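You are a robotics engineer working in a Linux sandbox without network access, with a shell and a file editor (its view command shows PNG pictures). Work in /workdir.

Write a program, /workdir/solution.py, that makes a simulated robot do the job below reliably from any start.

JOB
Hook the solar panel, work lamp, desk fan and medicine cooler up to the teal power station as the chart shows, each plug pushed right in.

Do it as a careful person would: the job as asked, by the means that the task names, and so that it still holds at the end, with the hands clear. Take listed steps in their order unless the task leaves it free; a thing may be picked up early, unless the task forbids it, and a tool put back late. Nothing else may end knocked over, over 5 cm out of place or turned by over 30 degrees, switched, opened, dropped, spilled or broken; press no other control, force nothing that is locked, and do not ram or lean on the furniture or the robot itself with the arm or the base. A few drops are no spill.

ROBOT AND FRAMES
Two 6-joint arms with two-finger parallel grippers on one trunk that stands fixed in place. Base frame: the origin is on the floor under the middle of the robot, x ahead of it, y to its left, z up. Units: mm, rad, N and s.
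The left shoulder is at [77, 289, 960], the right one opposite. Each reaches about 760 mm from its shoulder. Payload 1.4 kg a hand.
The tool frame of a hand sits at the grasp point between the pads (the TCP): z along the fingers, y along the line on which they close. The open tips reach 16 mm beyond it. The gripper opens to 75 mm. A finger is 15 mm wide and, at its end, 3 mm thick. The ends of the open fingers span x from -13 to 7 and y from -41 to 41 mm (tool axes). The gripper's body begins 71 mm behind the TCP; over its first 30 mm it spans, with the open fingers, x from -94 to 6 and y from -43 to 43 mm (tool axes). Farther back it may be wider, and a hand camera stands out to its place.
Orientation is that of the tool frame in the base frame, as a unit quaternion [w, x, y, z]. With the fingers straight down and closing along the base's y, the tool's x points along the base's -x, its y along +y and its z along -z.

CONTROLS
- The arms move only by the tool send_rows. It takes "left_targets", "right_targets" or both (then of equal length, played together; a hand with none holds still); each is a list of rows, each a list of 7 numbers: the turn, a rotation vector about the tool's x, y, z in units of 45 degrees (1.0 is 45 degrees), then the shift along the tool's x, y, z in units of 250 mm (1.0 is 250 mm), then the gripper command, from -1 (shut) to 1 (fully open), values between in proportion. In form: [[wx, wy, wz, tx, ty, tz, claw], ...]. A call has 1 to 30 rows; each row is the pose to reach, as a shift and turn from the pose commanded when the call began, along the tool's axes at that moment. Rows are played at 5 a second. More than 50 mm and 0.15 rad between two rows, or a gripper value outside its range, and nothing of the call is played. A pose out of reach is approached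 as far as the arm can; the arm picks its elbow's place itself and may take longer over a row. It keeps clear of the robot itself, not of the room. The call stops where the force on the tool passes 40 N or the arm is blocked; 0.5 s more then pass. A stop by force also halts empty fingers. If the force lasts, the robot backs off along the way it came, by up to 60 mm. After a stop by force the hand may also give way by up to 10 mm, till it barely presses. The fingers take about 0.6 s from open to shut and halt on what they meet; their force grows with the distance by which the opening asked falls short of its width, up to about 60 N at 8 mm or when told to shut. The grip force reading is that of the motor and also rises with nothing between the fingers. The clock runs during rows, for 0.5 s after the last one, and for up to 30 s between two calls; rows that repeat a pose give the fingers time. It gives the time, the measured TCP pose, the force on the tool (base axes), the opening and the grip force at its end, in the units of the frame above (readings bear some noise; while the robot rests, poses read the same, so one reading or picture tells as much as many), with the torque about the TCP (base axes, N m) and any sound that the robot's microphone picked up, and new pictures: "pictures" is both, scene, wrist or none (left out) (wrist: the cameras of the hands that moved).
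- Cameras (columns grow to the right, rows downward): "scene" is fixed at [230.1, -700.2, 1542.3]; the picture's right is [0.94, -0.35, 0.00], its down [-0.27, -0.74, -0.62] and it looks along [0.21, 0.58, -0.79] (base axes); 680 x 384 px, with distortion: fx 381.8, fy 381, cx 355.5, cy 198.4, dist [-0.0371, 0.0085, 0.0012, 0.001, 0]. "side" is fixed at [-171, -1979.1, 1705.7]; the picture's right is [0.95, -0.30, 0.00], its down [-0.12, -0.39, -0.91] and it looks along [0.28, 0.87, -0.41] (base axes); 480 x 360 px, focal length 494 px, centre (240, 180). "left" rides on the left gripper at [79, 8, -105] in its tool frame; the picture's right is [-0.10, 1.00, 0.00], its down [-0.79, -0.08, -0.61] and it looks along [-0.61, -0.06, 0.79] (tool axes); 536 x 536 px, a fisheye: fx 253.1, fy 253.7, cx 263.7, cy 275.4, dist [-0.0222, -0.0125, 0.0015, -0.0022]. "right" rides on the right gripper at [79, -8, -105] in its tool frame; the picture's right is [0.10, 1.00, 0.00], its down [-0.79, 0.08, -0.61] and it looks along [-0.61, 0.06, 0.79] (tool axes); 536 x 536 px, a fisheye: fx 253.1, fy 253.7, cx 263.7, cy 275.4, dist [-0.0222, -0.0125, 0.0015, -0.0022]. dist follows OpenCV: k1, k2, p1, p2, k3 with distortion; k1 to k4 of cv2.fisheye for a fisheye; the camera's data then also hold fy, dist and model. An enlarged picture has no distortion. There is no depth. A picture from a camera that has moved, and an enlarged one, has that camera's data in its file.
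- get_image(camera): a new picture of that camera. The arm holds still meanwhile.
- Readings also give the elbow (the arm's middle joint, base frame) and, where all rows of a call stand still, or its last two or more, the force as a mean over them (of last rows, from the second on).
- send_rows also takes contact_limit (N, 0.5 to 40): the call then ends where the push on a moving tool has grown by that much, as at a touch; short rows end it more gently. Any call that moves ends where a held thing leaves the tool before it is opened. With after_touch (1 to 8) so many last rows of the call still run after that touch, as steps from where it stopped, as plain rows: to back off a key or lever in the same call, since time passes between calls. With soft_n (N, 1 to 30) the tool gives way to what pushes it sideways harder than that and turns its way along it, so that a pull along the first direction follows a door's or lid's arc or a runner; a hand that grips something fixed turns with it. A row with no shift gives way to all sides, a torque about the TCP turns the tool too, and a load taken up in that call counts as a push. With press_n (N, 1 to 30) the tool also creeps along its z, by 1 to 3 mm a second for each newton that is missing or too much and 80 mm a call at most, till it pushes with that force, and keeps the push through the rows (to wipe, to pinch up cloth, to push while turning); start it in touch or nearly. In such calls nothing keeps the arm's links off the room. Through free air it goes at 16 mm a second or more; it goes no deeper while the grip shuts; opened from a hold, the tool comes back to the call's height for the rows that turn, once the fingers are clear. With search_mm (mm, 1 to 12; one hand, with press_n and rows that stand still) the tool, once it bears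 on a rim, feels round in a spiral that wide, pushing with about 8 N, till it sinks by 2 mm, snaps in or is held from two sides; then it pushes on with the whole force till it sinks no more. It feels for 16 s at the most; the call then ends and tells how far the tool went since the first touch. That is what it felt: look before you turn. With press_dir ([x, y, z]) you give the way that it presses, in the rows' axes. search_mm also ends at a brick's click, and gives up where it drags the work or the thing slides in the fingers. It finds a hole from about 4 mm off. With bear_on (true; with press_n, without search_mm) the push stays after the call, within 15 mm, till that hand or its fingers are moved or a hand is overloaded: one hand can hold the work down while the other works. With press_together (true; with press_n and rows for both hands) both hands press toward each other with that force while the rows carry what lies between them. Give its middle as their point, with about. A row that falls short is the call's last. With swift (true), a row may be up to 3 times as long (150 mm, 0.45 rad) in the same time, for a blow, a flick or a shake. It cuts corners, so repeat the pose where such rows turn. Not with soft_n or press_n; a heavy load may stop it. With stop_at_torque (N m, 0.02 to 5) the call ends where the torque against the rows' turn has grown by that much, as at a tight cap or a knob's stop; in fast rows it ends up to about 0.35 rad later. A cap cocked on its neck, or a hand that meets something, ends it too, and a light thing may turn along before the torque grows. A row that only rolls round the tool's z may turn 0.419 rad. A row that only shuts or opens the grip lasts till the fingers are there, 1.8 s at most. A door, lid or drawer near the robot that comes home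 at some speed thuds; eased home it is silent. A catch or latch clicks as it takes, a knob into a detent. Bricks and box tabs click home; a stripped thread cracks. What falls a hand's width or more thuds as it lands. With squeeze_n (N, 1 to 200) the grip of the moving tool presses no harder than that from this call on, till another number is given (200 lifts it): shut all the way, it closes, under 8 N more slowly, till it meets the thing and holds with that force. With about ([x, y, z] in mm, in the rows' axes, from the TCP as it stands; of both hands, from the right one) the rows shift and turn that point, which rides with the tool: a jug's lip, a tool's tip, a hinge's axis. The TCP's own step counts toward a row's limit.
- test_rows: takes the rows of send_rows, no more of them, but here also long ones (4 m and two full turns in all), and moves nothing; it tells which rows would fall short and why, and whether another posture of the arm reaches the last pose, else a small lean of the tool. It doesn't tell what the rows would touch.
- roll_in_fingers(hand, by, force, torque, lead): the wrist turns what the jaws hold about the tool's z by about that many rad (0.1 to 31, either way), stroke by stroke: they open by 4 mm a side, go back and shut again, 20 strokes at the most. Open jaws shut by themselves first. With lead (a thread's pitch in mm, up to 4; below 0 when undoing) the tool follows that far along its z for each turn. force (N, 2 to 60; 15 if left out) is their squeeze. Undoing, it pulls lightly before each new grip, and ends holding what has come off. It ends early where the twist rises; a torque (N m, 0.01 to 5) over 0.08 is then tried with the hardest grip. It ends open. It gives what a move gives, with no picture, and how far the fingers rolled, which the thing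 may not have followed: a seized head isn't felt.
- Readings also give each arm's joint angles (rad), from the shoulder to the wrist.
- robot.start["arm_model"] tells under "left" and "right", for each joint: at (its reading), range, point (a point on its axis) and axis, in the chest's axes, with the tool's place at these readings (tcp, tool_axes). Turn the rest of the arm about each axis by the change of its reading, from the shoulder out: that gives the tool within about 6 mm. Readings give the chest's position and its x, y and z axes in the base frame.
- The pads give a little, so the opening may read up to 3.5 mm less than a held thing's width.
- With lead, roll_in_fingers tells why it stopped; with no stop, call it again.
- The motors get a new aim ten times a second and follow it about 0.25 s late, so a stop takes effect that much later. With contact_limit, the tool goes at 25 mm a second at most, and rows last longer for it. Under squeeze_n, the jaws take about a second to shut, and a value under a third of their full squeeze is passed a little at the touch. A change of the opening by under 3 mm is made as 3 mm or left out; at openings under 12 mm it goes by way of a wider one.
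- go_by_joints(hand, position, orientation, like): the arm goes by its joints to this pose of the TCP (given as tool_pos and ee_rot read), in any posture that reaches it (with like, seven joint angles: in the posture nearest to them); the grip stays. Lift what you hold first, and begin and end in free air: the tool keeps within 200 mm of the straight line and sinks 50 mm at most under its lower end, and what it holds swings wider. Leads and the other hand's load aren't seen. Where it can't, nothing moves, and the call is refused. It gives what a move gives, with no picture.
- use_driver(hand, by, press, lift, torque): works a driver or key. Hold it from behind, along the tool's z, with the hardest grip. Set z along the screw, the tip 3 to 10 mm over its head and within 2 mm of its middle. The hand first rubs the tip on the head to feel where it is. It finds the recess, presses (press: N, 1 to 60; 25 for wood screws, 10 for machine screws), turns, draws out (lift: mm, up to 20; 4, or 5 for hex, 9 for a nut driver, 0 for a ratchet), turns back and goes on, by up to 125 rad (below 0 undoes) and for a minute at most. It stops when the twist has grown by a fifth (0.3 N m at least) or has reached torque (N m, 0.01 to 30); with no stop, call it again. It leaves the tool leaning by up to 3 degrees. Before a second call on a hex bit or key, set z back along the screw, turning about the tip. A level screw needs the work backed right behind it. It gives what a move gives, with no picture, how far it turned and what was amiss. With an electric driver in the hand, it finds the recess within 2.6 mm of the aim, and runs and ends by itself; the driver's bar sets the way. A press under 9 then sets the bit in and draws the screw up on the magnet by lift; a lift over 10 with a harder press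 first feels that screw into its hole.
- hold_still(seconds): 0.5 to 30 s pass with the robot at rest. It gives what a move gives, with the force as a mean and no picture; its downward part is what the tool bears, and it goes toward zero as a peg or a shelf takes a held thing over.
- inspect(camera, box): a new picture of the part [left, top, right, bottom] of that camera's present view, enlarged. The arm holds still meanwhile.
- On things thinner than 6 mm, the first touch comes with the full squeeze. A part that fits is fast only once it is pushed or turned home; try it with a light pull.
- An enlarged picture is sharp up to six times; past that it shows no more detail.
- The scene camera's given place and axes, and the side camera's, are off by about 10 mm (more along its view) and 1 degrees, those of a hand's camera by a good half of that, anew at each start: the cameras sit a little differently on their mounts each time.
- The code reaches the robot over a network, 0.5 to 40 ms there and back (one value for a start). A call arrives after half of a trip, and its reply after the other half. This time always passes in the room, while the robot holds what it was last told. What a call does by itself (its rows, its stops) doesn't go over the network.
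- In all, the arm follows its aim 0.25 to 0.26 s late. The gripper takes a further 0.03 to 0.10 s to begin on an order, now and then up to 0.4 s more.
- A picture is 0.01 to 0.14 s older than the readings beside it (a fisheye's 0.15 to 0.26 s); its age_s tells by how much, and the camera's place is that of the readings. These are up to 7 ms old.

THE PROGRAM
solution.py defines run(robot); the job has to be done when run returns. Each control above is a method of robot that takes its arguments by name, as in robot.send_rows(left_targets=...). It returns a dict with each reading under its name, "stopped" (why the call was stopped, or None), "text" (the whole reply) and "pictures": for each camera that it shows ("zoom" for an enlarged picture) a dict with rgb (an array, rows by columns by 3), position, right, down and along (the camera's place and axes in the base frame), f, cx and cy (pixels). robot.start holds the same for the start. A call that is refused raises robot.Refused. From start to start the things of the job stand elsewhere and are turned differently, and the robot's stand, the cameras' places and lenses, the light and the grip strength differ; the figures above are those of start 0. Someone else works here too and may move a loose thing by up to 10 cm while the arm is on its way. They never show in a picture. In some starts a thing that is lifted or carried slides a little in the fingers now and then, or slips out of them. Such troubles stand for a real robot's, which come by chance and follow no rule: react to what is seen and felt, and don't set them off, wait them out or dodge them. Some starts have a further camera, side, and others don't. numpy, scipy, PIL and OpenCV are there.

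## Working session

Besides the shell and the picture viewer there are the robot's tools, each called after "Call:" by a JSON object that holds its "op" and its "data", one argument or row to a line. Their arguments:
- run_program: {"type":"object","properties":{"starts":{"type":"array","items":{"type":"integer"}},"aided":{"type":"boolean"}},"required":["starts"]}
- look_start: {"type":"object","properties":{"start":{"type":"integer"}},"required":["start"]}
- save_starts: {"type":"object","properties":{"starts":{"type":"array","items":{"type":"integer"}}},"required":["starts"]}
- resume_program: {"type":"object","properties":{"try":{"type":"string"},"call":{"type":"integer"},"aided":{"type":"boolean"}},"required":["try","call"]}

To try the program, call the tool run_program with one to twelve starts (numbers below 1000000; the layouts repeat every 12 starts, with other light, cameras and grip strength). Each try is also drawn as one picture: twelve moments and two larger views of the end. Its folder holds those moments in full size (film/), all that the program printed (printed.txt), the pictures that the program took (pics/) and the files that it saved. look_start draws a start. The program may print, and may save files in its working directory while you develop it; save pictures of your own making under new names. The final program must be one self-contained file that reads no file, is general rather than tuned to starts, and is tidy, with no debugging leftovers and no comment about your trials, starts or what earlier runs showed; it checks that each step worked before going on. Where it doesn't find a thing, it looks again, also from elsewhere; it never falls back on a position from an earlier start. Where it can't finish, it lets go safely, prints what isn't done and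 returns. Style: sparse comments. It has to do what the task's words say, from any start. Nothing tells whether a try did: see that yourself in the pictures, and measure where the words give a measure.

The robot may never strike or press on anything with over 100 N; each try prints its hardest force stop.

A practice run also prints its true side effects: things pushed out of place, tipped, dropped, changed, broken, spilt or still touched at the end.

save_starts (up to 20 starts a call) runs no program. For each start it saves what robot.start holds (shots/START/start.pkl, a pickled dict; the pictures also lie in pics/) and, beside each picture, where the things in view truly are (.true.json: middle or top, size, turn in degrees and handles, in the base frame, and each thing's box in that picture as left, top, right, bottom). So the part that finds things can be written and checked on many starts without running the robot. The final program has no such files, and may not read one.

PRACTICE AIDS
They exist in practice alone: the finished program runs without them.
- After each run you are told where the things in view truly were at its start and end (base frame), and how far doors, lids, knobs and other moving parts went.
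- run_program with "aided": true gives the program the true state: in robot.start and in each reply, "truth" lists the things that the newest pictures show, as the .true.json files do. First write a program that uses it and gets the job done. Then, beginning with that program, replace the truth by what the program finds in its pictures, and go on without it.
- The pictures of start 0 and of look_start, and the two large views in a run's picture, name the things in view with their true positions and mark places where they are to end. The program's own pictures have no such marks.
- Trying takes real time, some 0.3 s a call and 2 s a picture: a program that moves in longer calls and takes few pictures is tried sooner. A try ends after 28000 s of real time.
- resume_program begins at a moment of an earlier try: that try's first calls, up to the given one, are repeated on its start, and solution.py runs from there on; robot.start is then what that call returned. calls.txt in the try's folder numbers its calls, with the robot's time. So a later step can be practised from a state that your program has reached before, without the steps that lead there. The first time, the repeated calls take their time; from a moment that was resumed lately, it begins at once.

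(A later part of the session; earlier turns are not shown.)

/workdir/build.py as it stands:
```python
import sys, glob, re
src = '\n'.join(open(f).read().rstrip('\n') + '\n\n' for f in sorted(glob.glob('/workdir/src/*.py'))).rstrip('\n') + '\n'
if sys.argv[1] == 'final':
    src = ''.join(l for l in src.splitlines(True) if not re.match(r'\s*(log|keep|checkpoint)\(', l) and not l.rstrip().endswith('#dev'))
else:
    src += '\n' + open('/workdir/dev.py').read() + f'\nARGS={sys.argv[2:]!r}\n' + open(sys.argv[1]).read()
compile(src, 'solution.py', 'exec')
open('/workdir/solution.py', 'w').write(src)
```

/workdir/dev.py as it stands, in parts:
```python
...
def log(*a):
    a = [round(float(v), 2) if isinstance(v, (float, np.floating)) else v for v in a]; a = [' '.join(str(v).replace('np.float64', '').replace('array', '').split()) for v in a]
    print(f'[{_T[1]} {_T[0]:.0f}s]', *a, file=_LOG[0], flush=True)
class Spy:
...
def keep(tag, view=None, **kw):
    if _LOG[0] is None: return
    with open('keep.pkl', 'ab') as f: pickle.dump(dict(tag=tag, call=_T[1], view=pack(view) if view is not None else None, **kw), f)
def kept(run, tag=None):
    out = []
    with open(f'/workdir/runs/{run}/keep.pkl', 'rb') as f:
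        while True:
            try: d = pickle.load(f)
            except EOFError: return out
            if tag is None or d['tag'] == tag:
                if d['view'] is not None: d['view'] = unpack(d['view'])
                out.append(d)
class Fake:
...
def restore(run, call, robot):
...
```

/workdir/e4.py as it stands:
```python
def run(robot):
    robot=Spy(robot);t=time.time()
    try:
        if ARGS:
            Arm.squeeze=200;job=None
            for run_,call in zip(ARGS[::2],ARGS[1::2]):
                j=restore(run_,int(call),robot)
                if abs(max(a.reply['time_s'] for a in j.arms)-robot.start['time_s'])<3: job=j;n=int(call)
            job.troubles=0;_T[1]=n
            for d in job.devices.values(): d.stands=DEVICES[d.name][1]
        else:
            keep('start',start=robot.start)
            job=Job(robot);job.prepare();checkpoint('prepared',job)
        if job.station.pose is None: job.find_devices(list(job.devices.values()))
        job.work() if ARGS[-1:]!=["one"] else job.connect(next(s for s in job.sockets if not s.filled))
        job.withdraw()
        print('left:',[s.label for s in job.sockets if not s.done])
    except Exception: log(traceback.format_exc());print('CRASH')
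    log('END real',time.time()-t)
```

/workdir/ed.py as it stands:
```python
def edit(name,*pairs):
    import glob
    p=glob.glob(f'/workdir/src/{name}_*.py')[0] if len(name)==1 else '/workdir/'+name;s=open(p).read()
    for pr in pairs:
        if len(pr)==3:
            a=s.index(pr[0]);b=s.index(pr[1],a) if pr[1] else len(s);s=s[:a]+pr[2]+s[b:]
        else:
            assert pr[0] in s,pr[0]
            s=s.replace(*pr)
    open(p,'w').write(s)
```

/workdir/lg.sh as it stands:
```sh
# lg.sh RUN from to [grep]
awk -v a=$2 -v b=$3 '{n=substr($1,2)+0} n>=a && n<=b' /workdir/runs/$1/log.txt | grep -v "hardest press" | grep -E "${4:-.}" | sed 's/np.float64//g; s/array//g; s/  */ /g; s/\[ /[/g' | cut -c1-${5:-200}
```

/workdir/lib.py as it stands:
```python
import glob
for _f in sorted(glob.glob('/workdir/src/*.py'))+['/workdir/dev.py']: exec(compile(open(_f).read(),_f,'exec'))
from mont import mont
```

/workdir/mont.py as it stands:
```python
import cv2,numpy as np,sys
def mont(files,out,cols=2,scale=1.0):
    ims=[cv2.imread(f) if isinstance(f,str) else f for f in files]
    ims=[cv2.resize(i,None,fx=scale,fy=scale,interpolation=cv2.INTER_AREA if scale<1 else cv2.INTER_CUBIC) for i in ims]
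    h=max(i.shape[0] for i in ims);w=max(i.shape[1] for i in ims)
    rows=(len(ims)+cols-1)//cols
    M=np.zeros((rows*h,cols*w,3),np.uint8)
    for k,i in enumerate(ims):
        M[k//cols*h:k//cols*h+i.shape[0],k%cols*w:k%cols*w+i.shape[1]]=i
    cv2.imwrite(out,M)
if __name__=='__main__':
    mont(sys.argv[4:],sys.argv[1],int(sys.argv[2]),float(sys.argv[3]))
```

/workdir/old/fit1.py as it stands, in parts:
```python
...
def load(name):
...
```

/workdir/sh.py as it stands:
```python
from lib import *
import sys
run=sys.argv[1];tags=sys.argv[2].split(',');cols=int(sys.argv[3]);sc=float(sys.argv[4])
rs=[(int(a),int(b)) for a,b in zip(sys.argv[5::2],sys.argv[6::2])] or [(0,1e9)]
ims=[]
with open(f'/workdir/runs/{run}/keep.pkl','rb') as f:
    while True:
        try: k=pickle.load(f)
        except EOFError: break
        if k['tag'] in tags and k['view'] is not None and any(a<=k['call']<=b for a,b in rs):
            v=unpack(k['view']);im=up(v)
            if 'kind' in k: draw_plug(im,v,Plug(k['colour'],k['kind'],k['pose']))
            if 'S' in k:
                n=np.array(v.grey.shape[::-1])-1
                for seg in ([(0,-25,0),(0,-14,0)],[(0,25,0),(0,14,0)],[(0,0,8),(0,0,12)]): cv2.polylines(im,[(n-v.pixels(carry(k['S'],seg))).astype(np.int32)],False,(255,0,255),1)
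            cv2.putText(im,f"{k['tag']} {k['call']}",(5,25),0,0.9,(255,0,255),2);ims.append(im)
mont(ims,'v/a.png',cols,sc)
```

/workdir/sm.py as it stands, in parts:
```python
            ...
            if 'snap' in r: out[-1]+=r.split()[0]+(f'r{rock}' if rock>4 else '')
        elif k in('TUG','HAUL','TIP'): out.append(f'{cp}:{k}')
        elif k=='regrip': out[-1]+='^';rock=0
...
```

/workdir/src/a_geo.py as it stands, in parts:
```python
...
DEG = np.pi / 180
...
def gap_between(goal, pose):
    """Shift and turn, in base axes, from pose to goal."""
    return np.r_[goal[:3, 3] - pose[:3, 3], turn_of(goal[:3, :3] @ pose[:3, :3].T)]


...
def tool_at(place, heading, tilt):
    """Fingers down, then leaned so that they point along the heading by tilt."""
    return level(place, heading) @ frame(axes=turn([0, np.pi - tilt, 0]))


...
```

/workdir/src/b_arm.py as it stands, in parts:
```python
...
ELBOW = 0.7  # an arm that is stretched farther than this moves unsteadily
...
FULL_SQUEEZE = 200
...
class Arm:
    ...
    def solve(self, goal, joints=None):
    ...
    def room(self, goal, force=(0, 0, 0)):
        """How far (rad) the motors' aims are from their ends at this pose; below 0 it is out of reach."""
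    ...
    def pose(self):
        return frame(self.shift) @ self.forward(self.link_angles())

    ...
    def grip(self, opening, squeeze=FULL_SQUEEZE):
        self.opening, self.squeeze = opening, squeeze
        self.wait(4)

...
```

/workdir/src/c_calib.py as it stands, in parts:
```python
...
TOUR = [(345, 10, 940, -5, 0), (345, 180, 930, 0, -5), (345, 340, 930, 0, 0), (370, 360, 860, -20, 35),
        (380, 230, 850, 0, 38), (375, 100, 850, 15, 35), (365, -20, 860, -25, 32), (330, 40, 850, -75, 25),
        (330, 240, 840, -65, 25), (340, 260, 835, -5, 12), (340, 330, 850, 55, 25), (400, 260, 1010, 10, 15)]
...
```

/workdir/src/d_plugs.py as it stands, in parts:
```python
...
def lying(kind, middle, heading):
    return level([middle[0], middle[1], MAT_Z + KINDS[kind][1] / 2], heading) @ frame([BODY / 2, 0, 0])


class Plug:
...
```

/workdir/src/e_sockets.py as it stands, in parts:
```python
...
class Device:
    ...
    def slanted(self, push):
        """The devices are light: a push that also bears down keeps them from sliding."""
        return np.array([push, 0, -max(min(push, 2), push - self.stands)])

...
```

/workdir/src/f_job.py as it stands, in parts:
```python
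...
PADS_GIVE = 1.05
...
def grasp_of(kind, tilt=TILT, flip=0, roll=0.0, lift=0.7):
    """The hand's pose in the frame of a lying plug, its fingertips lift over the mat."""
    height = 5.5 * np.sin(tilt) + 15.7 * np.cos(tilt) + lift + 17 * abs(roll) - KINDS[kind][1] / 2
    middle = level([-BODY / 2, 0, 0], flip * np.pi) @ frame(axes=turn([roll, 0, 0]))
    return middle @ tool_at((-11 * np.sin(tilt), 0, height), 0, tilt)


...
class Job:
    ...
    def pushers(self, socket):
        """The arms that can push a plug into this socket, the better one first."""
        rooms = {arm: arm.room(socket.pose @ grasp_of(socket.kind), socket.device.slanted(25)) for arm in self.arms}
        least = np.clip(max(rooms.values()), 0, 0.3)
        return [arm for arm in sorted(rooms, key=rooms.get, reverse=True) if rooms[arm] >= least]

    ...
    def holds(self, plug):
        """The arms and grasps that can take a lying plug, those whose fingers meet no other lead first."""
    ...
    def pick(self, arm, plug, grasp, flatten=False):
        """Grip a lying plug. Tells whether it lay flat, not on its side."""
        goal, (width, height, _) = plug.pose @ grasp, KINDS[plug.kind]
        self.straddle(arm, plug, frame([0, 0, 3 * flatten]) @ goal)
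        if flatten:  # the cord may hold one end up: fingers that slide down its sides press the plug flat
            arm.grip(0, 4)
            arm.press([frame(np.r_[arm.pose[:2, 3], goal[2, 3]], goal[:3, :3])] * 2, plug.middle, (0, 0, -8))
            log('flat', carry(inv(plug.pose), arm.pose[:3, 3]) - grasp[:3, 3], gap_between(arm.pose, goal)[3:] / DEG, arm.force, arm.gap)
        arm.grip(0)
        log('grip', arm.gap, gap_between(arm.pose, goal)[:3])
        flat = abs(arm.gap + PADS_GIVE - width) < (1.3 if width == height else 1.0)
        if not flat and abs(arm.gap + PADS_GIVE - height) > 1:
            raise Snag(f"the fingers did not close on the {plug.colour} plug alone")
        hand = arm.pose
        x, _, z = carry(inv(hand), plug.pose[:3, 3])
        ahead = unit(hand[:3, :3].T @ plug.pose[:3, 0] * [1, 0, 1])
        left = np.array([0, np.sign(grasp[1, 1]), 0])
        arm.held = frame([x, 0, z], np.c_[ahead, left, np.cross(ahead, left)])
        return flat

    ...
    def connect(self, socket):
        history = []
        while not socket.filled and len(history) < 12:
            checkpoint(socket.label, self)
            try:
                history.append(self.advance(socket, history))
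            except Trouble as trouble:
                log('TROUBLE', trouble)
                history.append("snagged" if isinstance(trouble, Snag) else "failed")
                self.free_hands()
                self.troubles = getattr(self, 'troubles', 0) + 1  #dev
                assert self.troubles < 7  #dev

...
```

View /workdir/v/a.png

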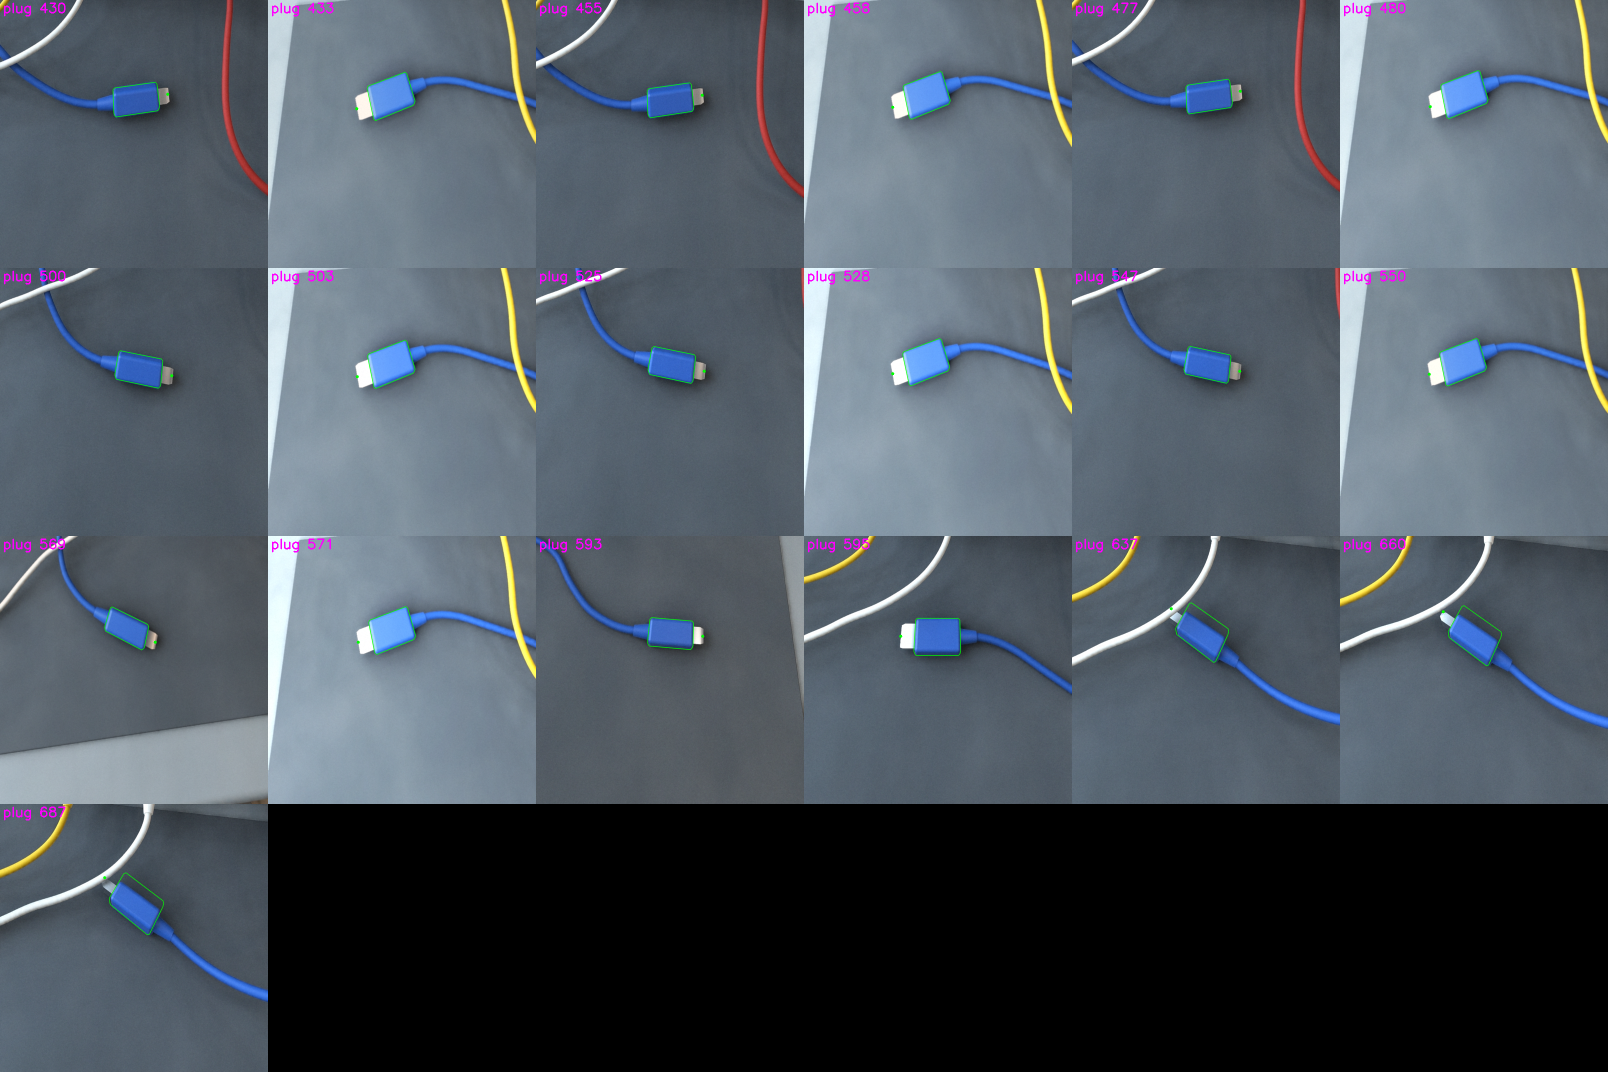

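```bash
cd /workdir && cat > e8.py <<'EOF'
def run(robot):
    robot=Spy(robot)
    for s in ('left','right'):
        print(s,robot.start[s+'_finger_gap'],robot.start[s+'_tool_pos'],robot.start[s+'_ee_rot'],robot.start[s+'_ft_force'],robot.start[s+'_grip_force'])
        if robot.start[s+'_finger_gap']<20:
            def go(c,n=4,**k):
                r=robot.send_rows(**{s+'_targets':[[0,0,0,0,0,0,c]]*n},**k);print(r[s+'_finger_gap'],r[s+'_grip_force'],r[s+'_ft_force']);robot.inspect(camera=s,box=[200,190,330,320])
            go(-1);go(-0.5);go(-1,squeeze_n=4);go(-1,squeeze_n=200)
EOF
python3 build.py e8.py
```

```text
(no output)
```

Call:
{"op": "resume_program", "data": {
  "try": "028_start32",
  "call": 439
}}

```text
start 32: the program ran to its end; ended at 882 s after 8 calls; force stops 0; side effects: pw blue lead b is still touched; picture: runs/032_start32/film.png
truly, at the start (base frame, mm): yellow lead middle [314.0, -253.0, 744.0]; yellow round plug middle [289.0, -65.0, 748.0], turned 8.0 degrees; yellow round plug middle [339.0, -440.0, 748.0], turned -172.0 degrees; white lead middle [393.0, -231.0, 744.0]; white slim plug middle [398.0, -43.0, 747.0], turned -2.0 degrees; white wide plug middle [387.0, -419.0, 747.0], turned 178.0 degrees; blue lead middle [374.0, 203.0, 744.0]; blue wide plug middle [383.0, 392.0, 747.0], turned -3.0 degrees; blue slim plug middle [364.0, 16.0, 747.0], turned 177.0 degrees; red lead middle [292.0, 189.0, 744.0]; red round plug middle [294.0, 378.0, 748.0], turned -1.0 degrees; red round plug middle [290.0, 0.0, 748.0], turned 179.0 degrees; desk fan middle [569.0, -222.0, 827.0], turned -98.0 degrees; work lamp middle [540.0, 145.0, 814.0], turned -91.0 degrees; teal power station middle [527.0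, -31.0, 819.0], turned -88.0 degrees; medicine cooler middle [578.0, -374.0, 804.0], turned -95.0 degrees
truly, at the end (base frame, mm): yellow lead middle [373.0, 187.0, 759.0]; yellow round plug middle [466.0, 268.0, 780.0], turned -91.0 degrees; yellow round plug middle [445.0, 43.0, 779.0], turned -89.0 degrees; white lead middle [367.0, 115.0, 760.0]; white slim plug middle [469.0, 146.0, 780.0], turned -91.0 degrees; white wide plug middle [446.0, -7.0, 780.0], turned -89.0 degrees; blue lead middle [372.0, 155.0, 752.0]; blue wide plug middle [377.0, 361.0, 747.0], turned 11.0 degrees; blue slim plug middle [368.0, -48.0, 749.0], turned -167.0 degrees; red lead middle [393.0, -203.0, 757.0]; red round plug middle [448.0, -108.0, 780.0], turned -88.0 degrees; red round plug middle [481.0, -345.0, 780.0], turned -95.0 degrees; teal power station middle [527.0, -31.0, 819.0], turned -88.0 degrees; work lamp middle [540.0, 145.0, 814.0], turned -91.0 degrees; desk fan middle [569.0, -222.0, 827.0], turned -98.0 degrees; solar panel middle [567.0, 297.0, 883.0], turned -91.0 degrees
left 31.6 [330.4, 413.9, 993.6] [0.124, -0.083, 0.988, 0.03] [1.2, -0.4, 0.5] 0.1
right 14.6 [366.9, -45.8, 762.5] [-0.018, 0.624, 0.781, 0.019] [-0.8, 1.3, 1.6] 58.0
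14.6 58.6 [-1.1, -0.4, 1.8]
18.6 0.1 [0.3, 0.3, 1.8]
15.5 4.7 [-0.1, 0.0, 2.2]
12.4 55.4 [-0.9, -0.5, 0.8]
```

```bash
cd /workdir && python3 - <<'EOF'
import cv2,glob,numpy as np
fs=sorted(glob.glob(f'runs/032_start32/pics/*_zoom.png'))[-4:]
cv2.imwrite('v/a.png',np.hstack([cv2.resize(cv2.imread(f)[::-1,::-1],(400,400)) for f in fs]))
EOF
```

```text
(no output)
```

View /workdir/v/a.png

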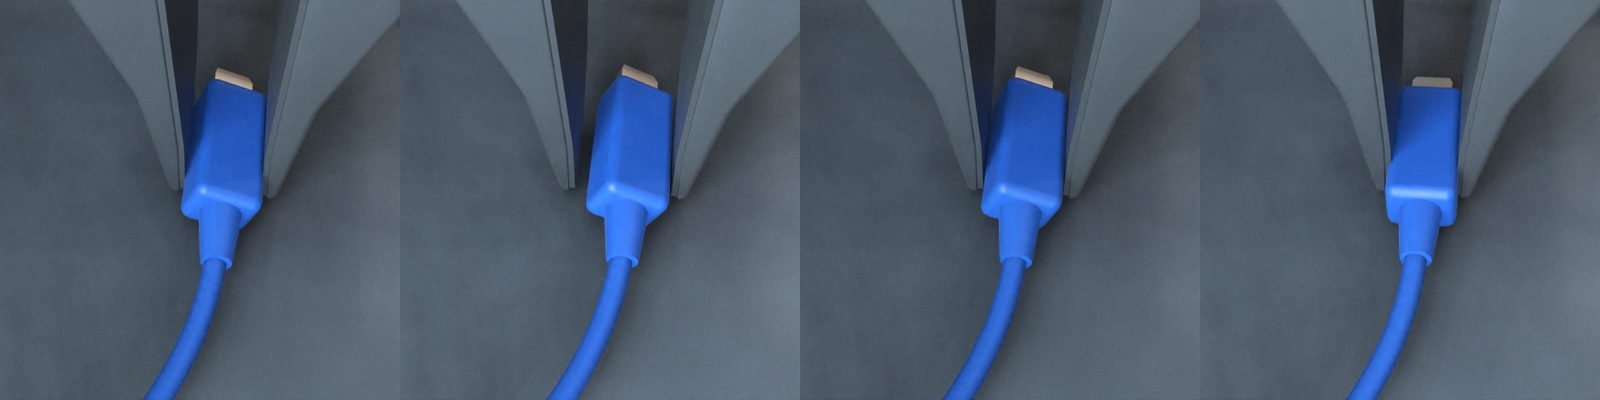

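```bash
cd /workdir && cat > p1.py <<'EOF'
from ed import edit
edit('f',
("""        arm.grip(0)
        log('grip', arm.gap, gap_between(arm.pose, goal)[:3])
""","""        arm.grip(0)
        for _ in range(3):
            if arm.gap + PADS_GIVE > width + 1:  # gripping anew squares a plug that its cord has tipped
                log('SQUARE', arm.gap)
                for opening, squeeze in ((arm.gap + 4, 4), (0, 4), (0, FULL_SQUEEZE)):
                    arm.grip(opening, squeeze)
        log('grip', arm.gap, gap_between(arm.pose, goal)[:3])
"""))
edit('sm.py',("('TUG','HAUL','TIP')","('TUG','HAUL','TIP','SQUARE','HELD')"))
EOF
python3 p1.py; bash lg.sh 028_start27 453 500 "examine|down|MOVE|TUG|TIP|grip|flat|cord" 150;bash lg.sh 028_start30 354 392 "examine|down|MOVE|TUG|TIP|grip|flat|cord" 150; bash lg.sh 028_start28 283 325 "examine|down|MOVE|TUG|TIP|grip|flat|cord" 150; bash lg.sh 028_start29 420 436 "sight|grip|flat" 150; python3 - <<'EOF'
import os,cv2,numpy as np
ims=[]
for a in ('028_start27 plug 4 0.55 453 500','028_start30 plug 4 0.55 354 392','028_start28 plug 4 0.55 283 325','028_start29 own 4 0.55 420 436'):
    os.system('python3 sh.py '+a);ims.append(cv2.imread('v/a.png'))
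w=ims[0].shape[0]
cv2.imwrite('v/a.png',np.hstack([i[:,:w] for i in ims]))
EOF
```

```text
[465 942s] examine blue [442. -164.] 1.0 -> [442.67 -163.02 747.51] -86 1.0 [('slim', (1.0)), ('wide', (0.66))] 
[468 948s] examine blue [442. 242.] 0.68 -> [440.15 245.76 747.47] 105 0.75 [('slim', (0.56)), ('wide', (0.77))] crowded covered
[468 948s] MOVE blue slim 
[474 966s] down [-0.03 4.73 6.26] [0.01 -0.93 -0.36]
[490 997s] examine blue [438. -158.] 1.0 -> [437.56 -156.93 747.6 ] -88 1.0 [('slim', (1.0)), ('wide', (0.67))] 
[493 1004s] examine blue [442. 242.] 0.75 -> [440.36 245.82 747.52] 106 0.75 [('slim', (0.58)), ('wide', (0.77))] crowded covered
[493 1004s] MOVE blue slim 
[498 1018s] down [0.61 0.94 -0.49] [0.14 -0.08 -0.08]
[499 1020s] grip 12.2 [0.74 -0.15 -0.34]
[366 728s] examine blue [442. -92.] 1.0 -> [442.13 -92.75 747.49] -87 1.0 [('slim', (0.98)), ('wide', (0.63))] 
[366 728s] MOVE blue slim in the way
[370 741s] down [-0.33 3.02 5.09] [0.54 -0.35 -0.33]
[386 772s] examine blue [442. -94.] 1.0 -> [442.16 -92.85 747.47] -87 1.0 [('slim', (0.98)), ('wide', (0.63))] 
[386 772s] MOVE blue slim in the way
[389 782s] down [0.56 0.12 0.14] [0.03 -0.11 -0.07]
[390 783s] grip 12.1 [-0.32 -1.14 -0.74]
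[295 574s] examine red [396. 42.] 1.0 -> [394.88 44.85 748.48] 91 1.0 [('round', (1.02))] crowded 
[295 574s] MOVE red round 
[301 591s] down [-0.97 -0.84 3.62] [-0.07 -0.03 0.05]
[302 593s] grip 0.0 [3.32 0.55 6.6 ]
[318 624s] examine red [396. 40.] 1.0 -> [395.63 42.57 748.48] 94 1.0 [('round', (1.01))] crowded 
[318 624s] MOVE red round 
[322 638s] down [-2.59 -0.8 0.58] [-0.2 0.08 -0.38]
[323 639s] grip 11.6 [0.53 -3.43 -1.05]
[429 855s] flat [0.67 -0.33 2.5 ] [-0.33 0.17 -0.22] [0.52 -1.21 6.14] 16.7
[430 856s] grip 16.0 [-0.15 -0.45 2.08]
[433 864s] sight 0.54 [-0.33 0.04 -0.88 0. 6.9 -1.24]
```

View /workdir/v/a.png

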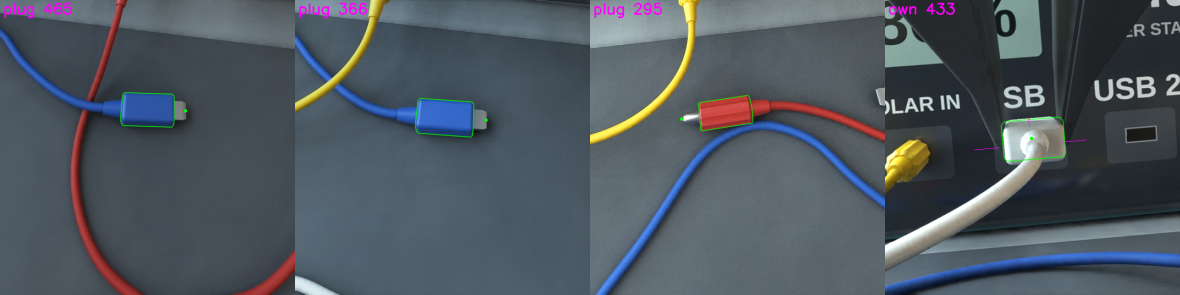

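```bash
cd /workdir && cat > t15.py <<'EOF'
from lib import *
for s in (24,26,33):
    run=f'028_start{s}'
    with open(f'runs/{run}/keep.pkl','rb') as f: st=pickle.load(f)['start']
    job=restore(run,62,Fake(st));print(s,job.area.ravel(),[(k.label,[round(a.room(k.pose@grasp_of(k.kind),k.device.slanted(25)),2) for a in job.pushers(k)]) for k in job.sockets].__str__().replace('np.float64',''))
    for x in (440,470):
        out=[]
        for y in range(-550,451,100):
            p=Plug('blue','slim',lying('slim',(x,y),-np.pi/2));h=job.holds(p)
            out.append((len(h),round(np.arccos(-h[0][1][2,2])/DEG)) if h else 0)
        print('  ',x,out)
    a=job.arms[0]
    print('  tour',[round(a.solve(tool_at((x,y,z),h*DEG,t*DEG))[2],2) for x,y,z,h,t in TOUR].__str__().replace('np.float64',''))
EOF
python3 t15.py
```

```text
24 [ 308. -452.  468.  378.] [('SOLAR OUT', [(0.69)]), ('SOLAR IN', [(0.99), (0.54)]), ('12 V IN', [(0.74)]), ('12 V OUT', [(1.03), (0.5)]), ('LAMP 5 V', [(0.81)]), ('USB 1', [(0.91), (0.79)]), ('FAN 5 V', [(0.88)]), ('USB 2', [(0.95), (0.77)])]
   440 [(9, 0), (11, 0), (10, 0), (10, 0), (12, 0), (15, 0), (13, 0), (11, 0), (11, 0), (10, 0), (10, 0)]
   470 [(7, 0), (5, 0), (5, 12), (5, 12), (7, 0), (10, 20), (9, 0), (8, 0), (6, 12), (5, 12), (9, 0)]
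  tour [(1.04), (1.57), (1.75), (2.39), (2.48), (2.08), (1.83), (2.0), (2.36), (2.23), (2.33), (1.47)]
26 [ 332. -410.  464.  320.] [('SOLAR OUT', [(0.88)]), ('SOLAR IN', [(1.08), (0.46)]), ('12 V IN', [(0.73)]), ('12 V OUT', [(0.95), (0.59)]), ('LAMP 5 V', [(1.03)]), ('USB 1', [(0.97), (0.76)]), ('FAN 5 V', [(0.79)]), ('USB 2', [(0.88), (0.8)])]
   440 [(8, 0), (9, 0), (9, 0), (6, 0), (7, 0), (12, 0), (13, 0), (14, 0), (13, 0), (13, 0), (13, 0)]
   470 [(6, 0), (5, 0), (4, 12), (5, 12), (5, 12), (8, 0), (9, 0), (10, 0), (11, 0), (11, 0), (9, 0)]
  tour [(1.04), (1.57), (1.75), (2.39), (2.48), (2.08), (1.83), (2.0), (2.36), (2.23), (2.33), (1.47)]
33 [ 342. -540.  462.  292.] [('SOLAR OUT', [(1.01)]), ('SOLAR IN', [(1.01), (0.53)]), ('12 V IN', [(0.84)]), ('12 V OUT', [(0.86)]), ('LAMP 5 V', [(0.99), (0.58)]), ('USB 1', [(1.03)]), ('FAN 5 V', [(0.7)]), ('USB 2', [(0.93)])]
   440 [(7, 0), (7, 0), (6, 0), (8, 0), (15, 0), (14, 0), (14, 0), (15, 0), (17, 0), (16, 0), (13, 0)]
   470 [(4, 0), (4, 12), (4, 12), (5, 12), (10, 0), (10, 0), (10, 0), (11, 0), (12, 0), (14, 0), (12, 0)]
  tour [(1.05), (1.57), (1.75), (2.39), (2.48), (2.08), (1.83), (2.0), (2.36), (2.23), (2.33), (1.47)]
```

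```bash
cd /workdir
sed -i 's/assert self.troubles < 7/assert self.troubles < 12/' src/f_job.py; python3 build.py e4.py
```

```text
(no output)
```

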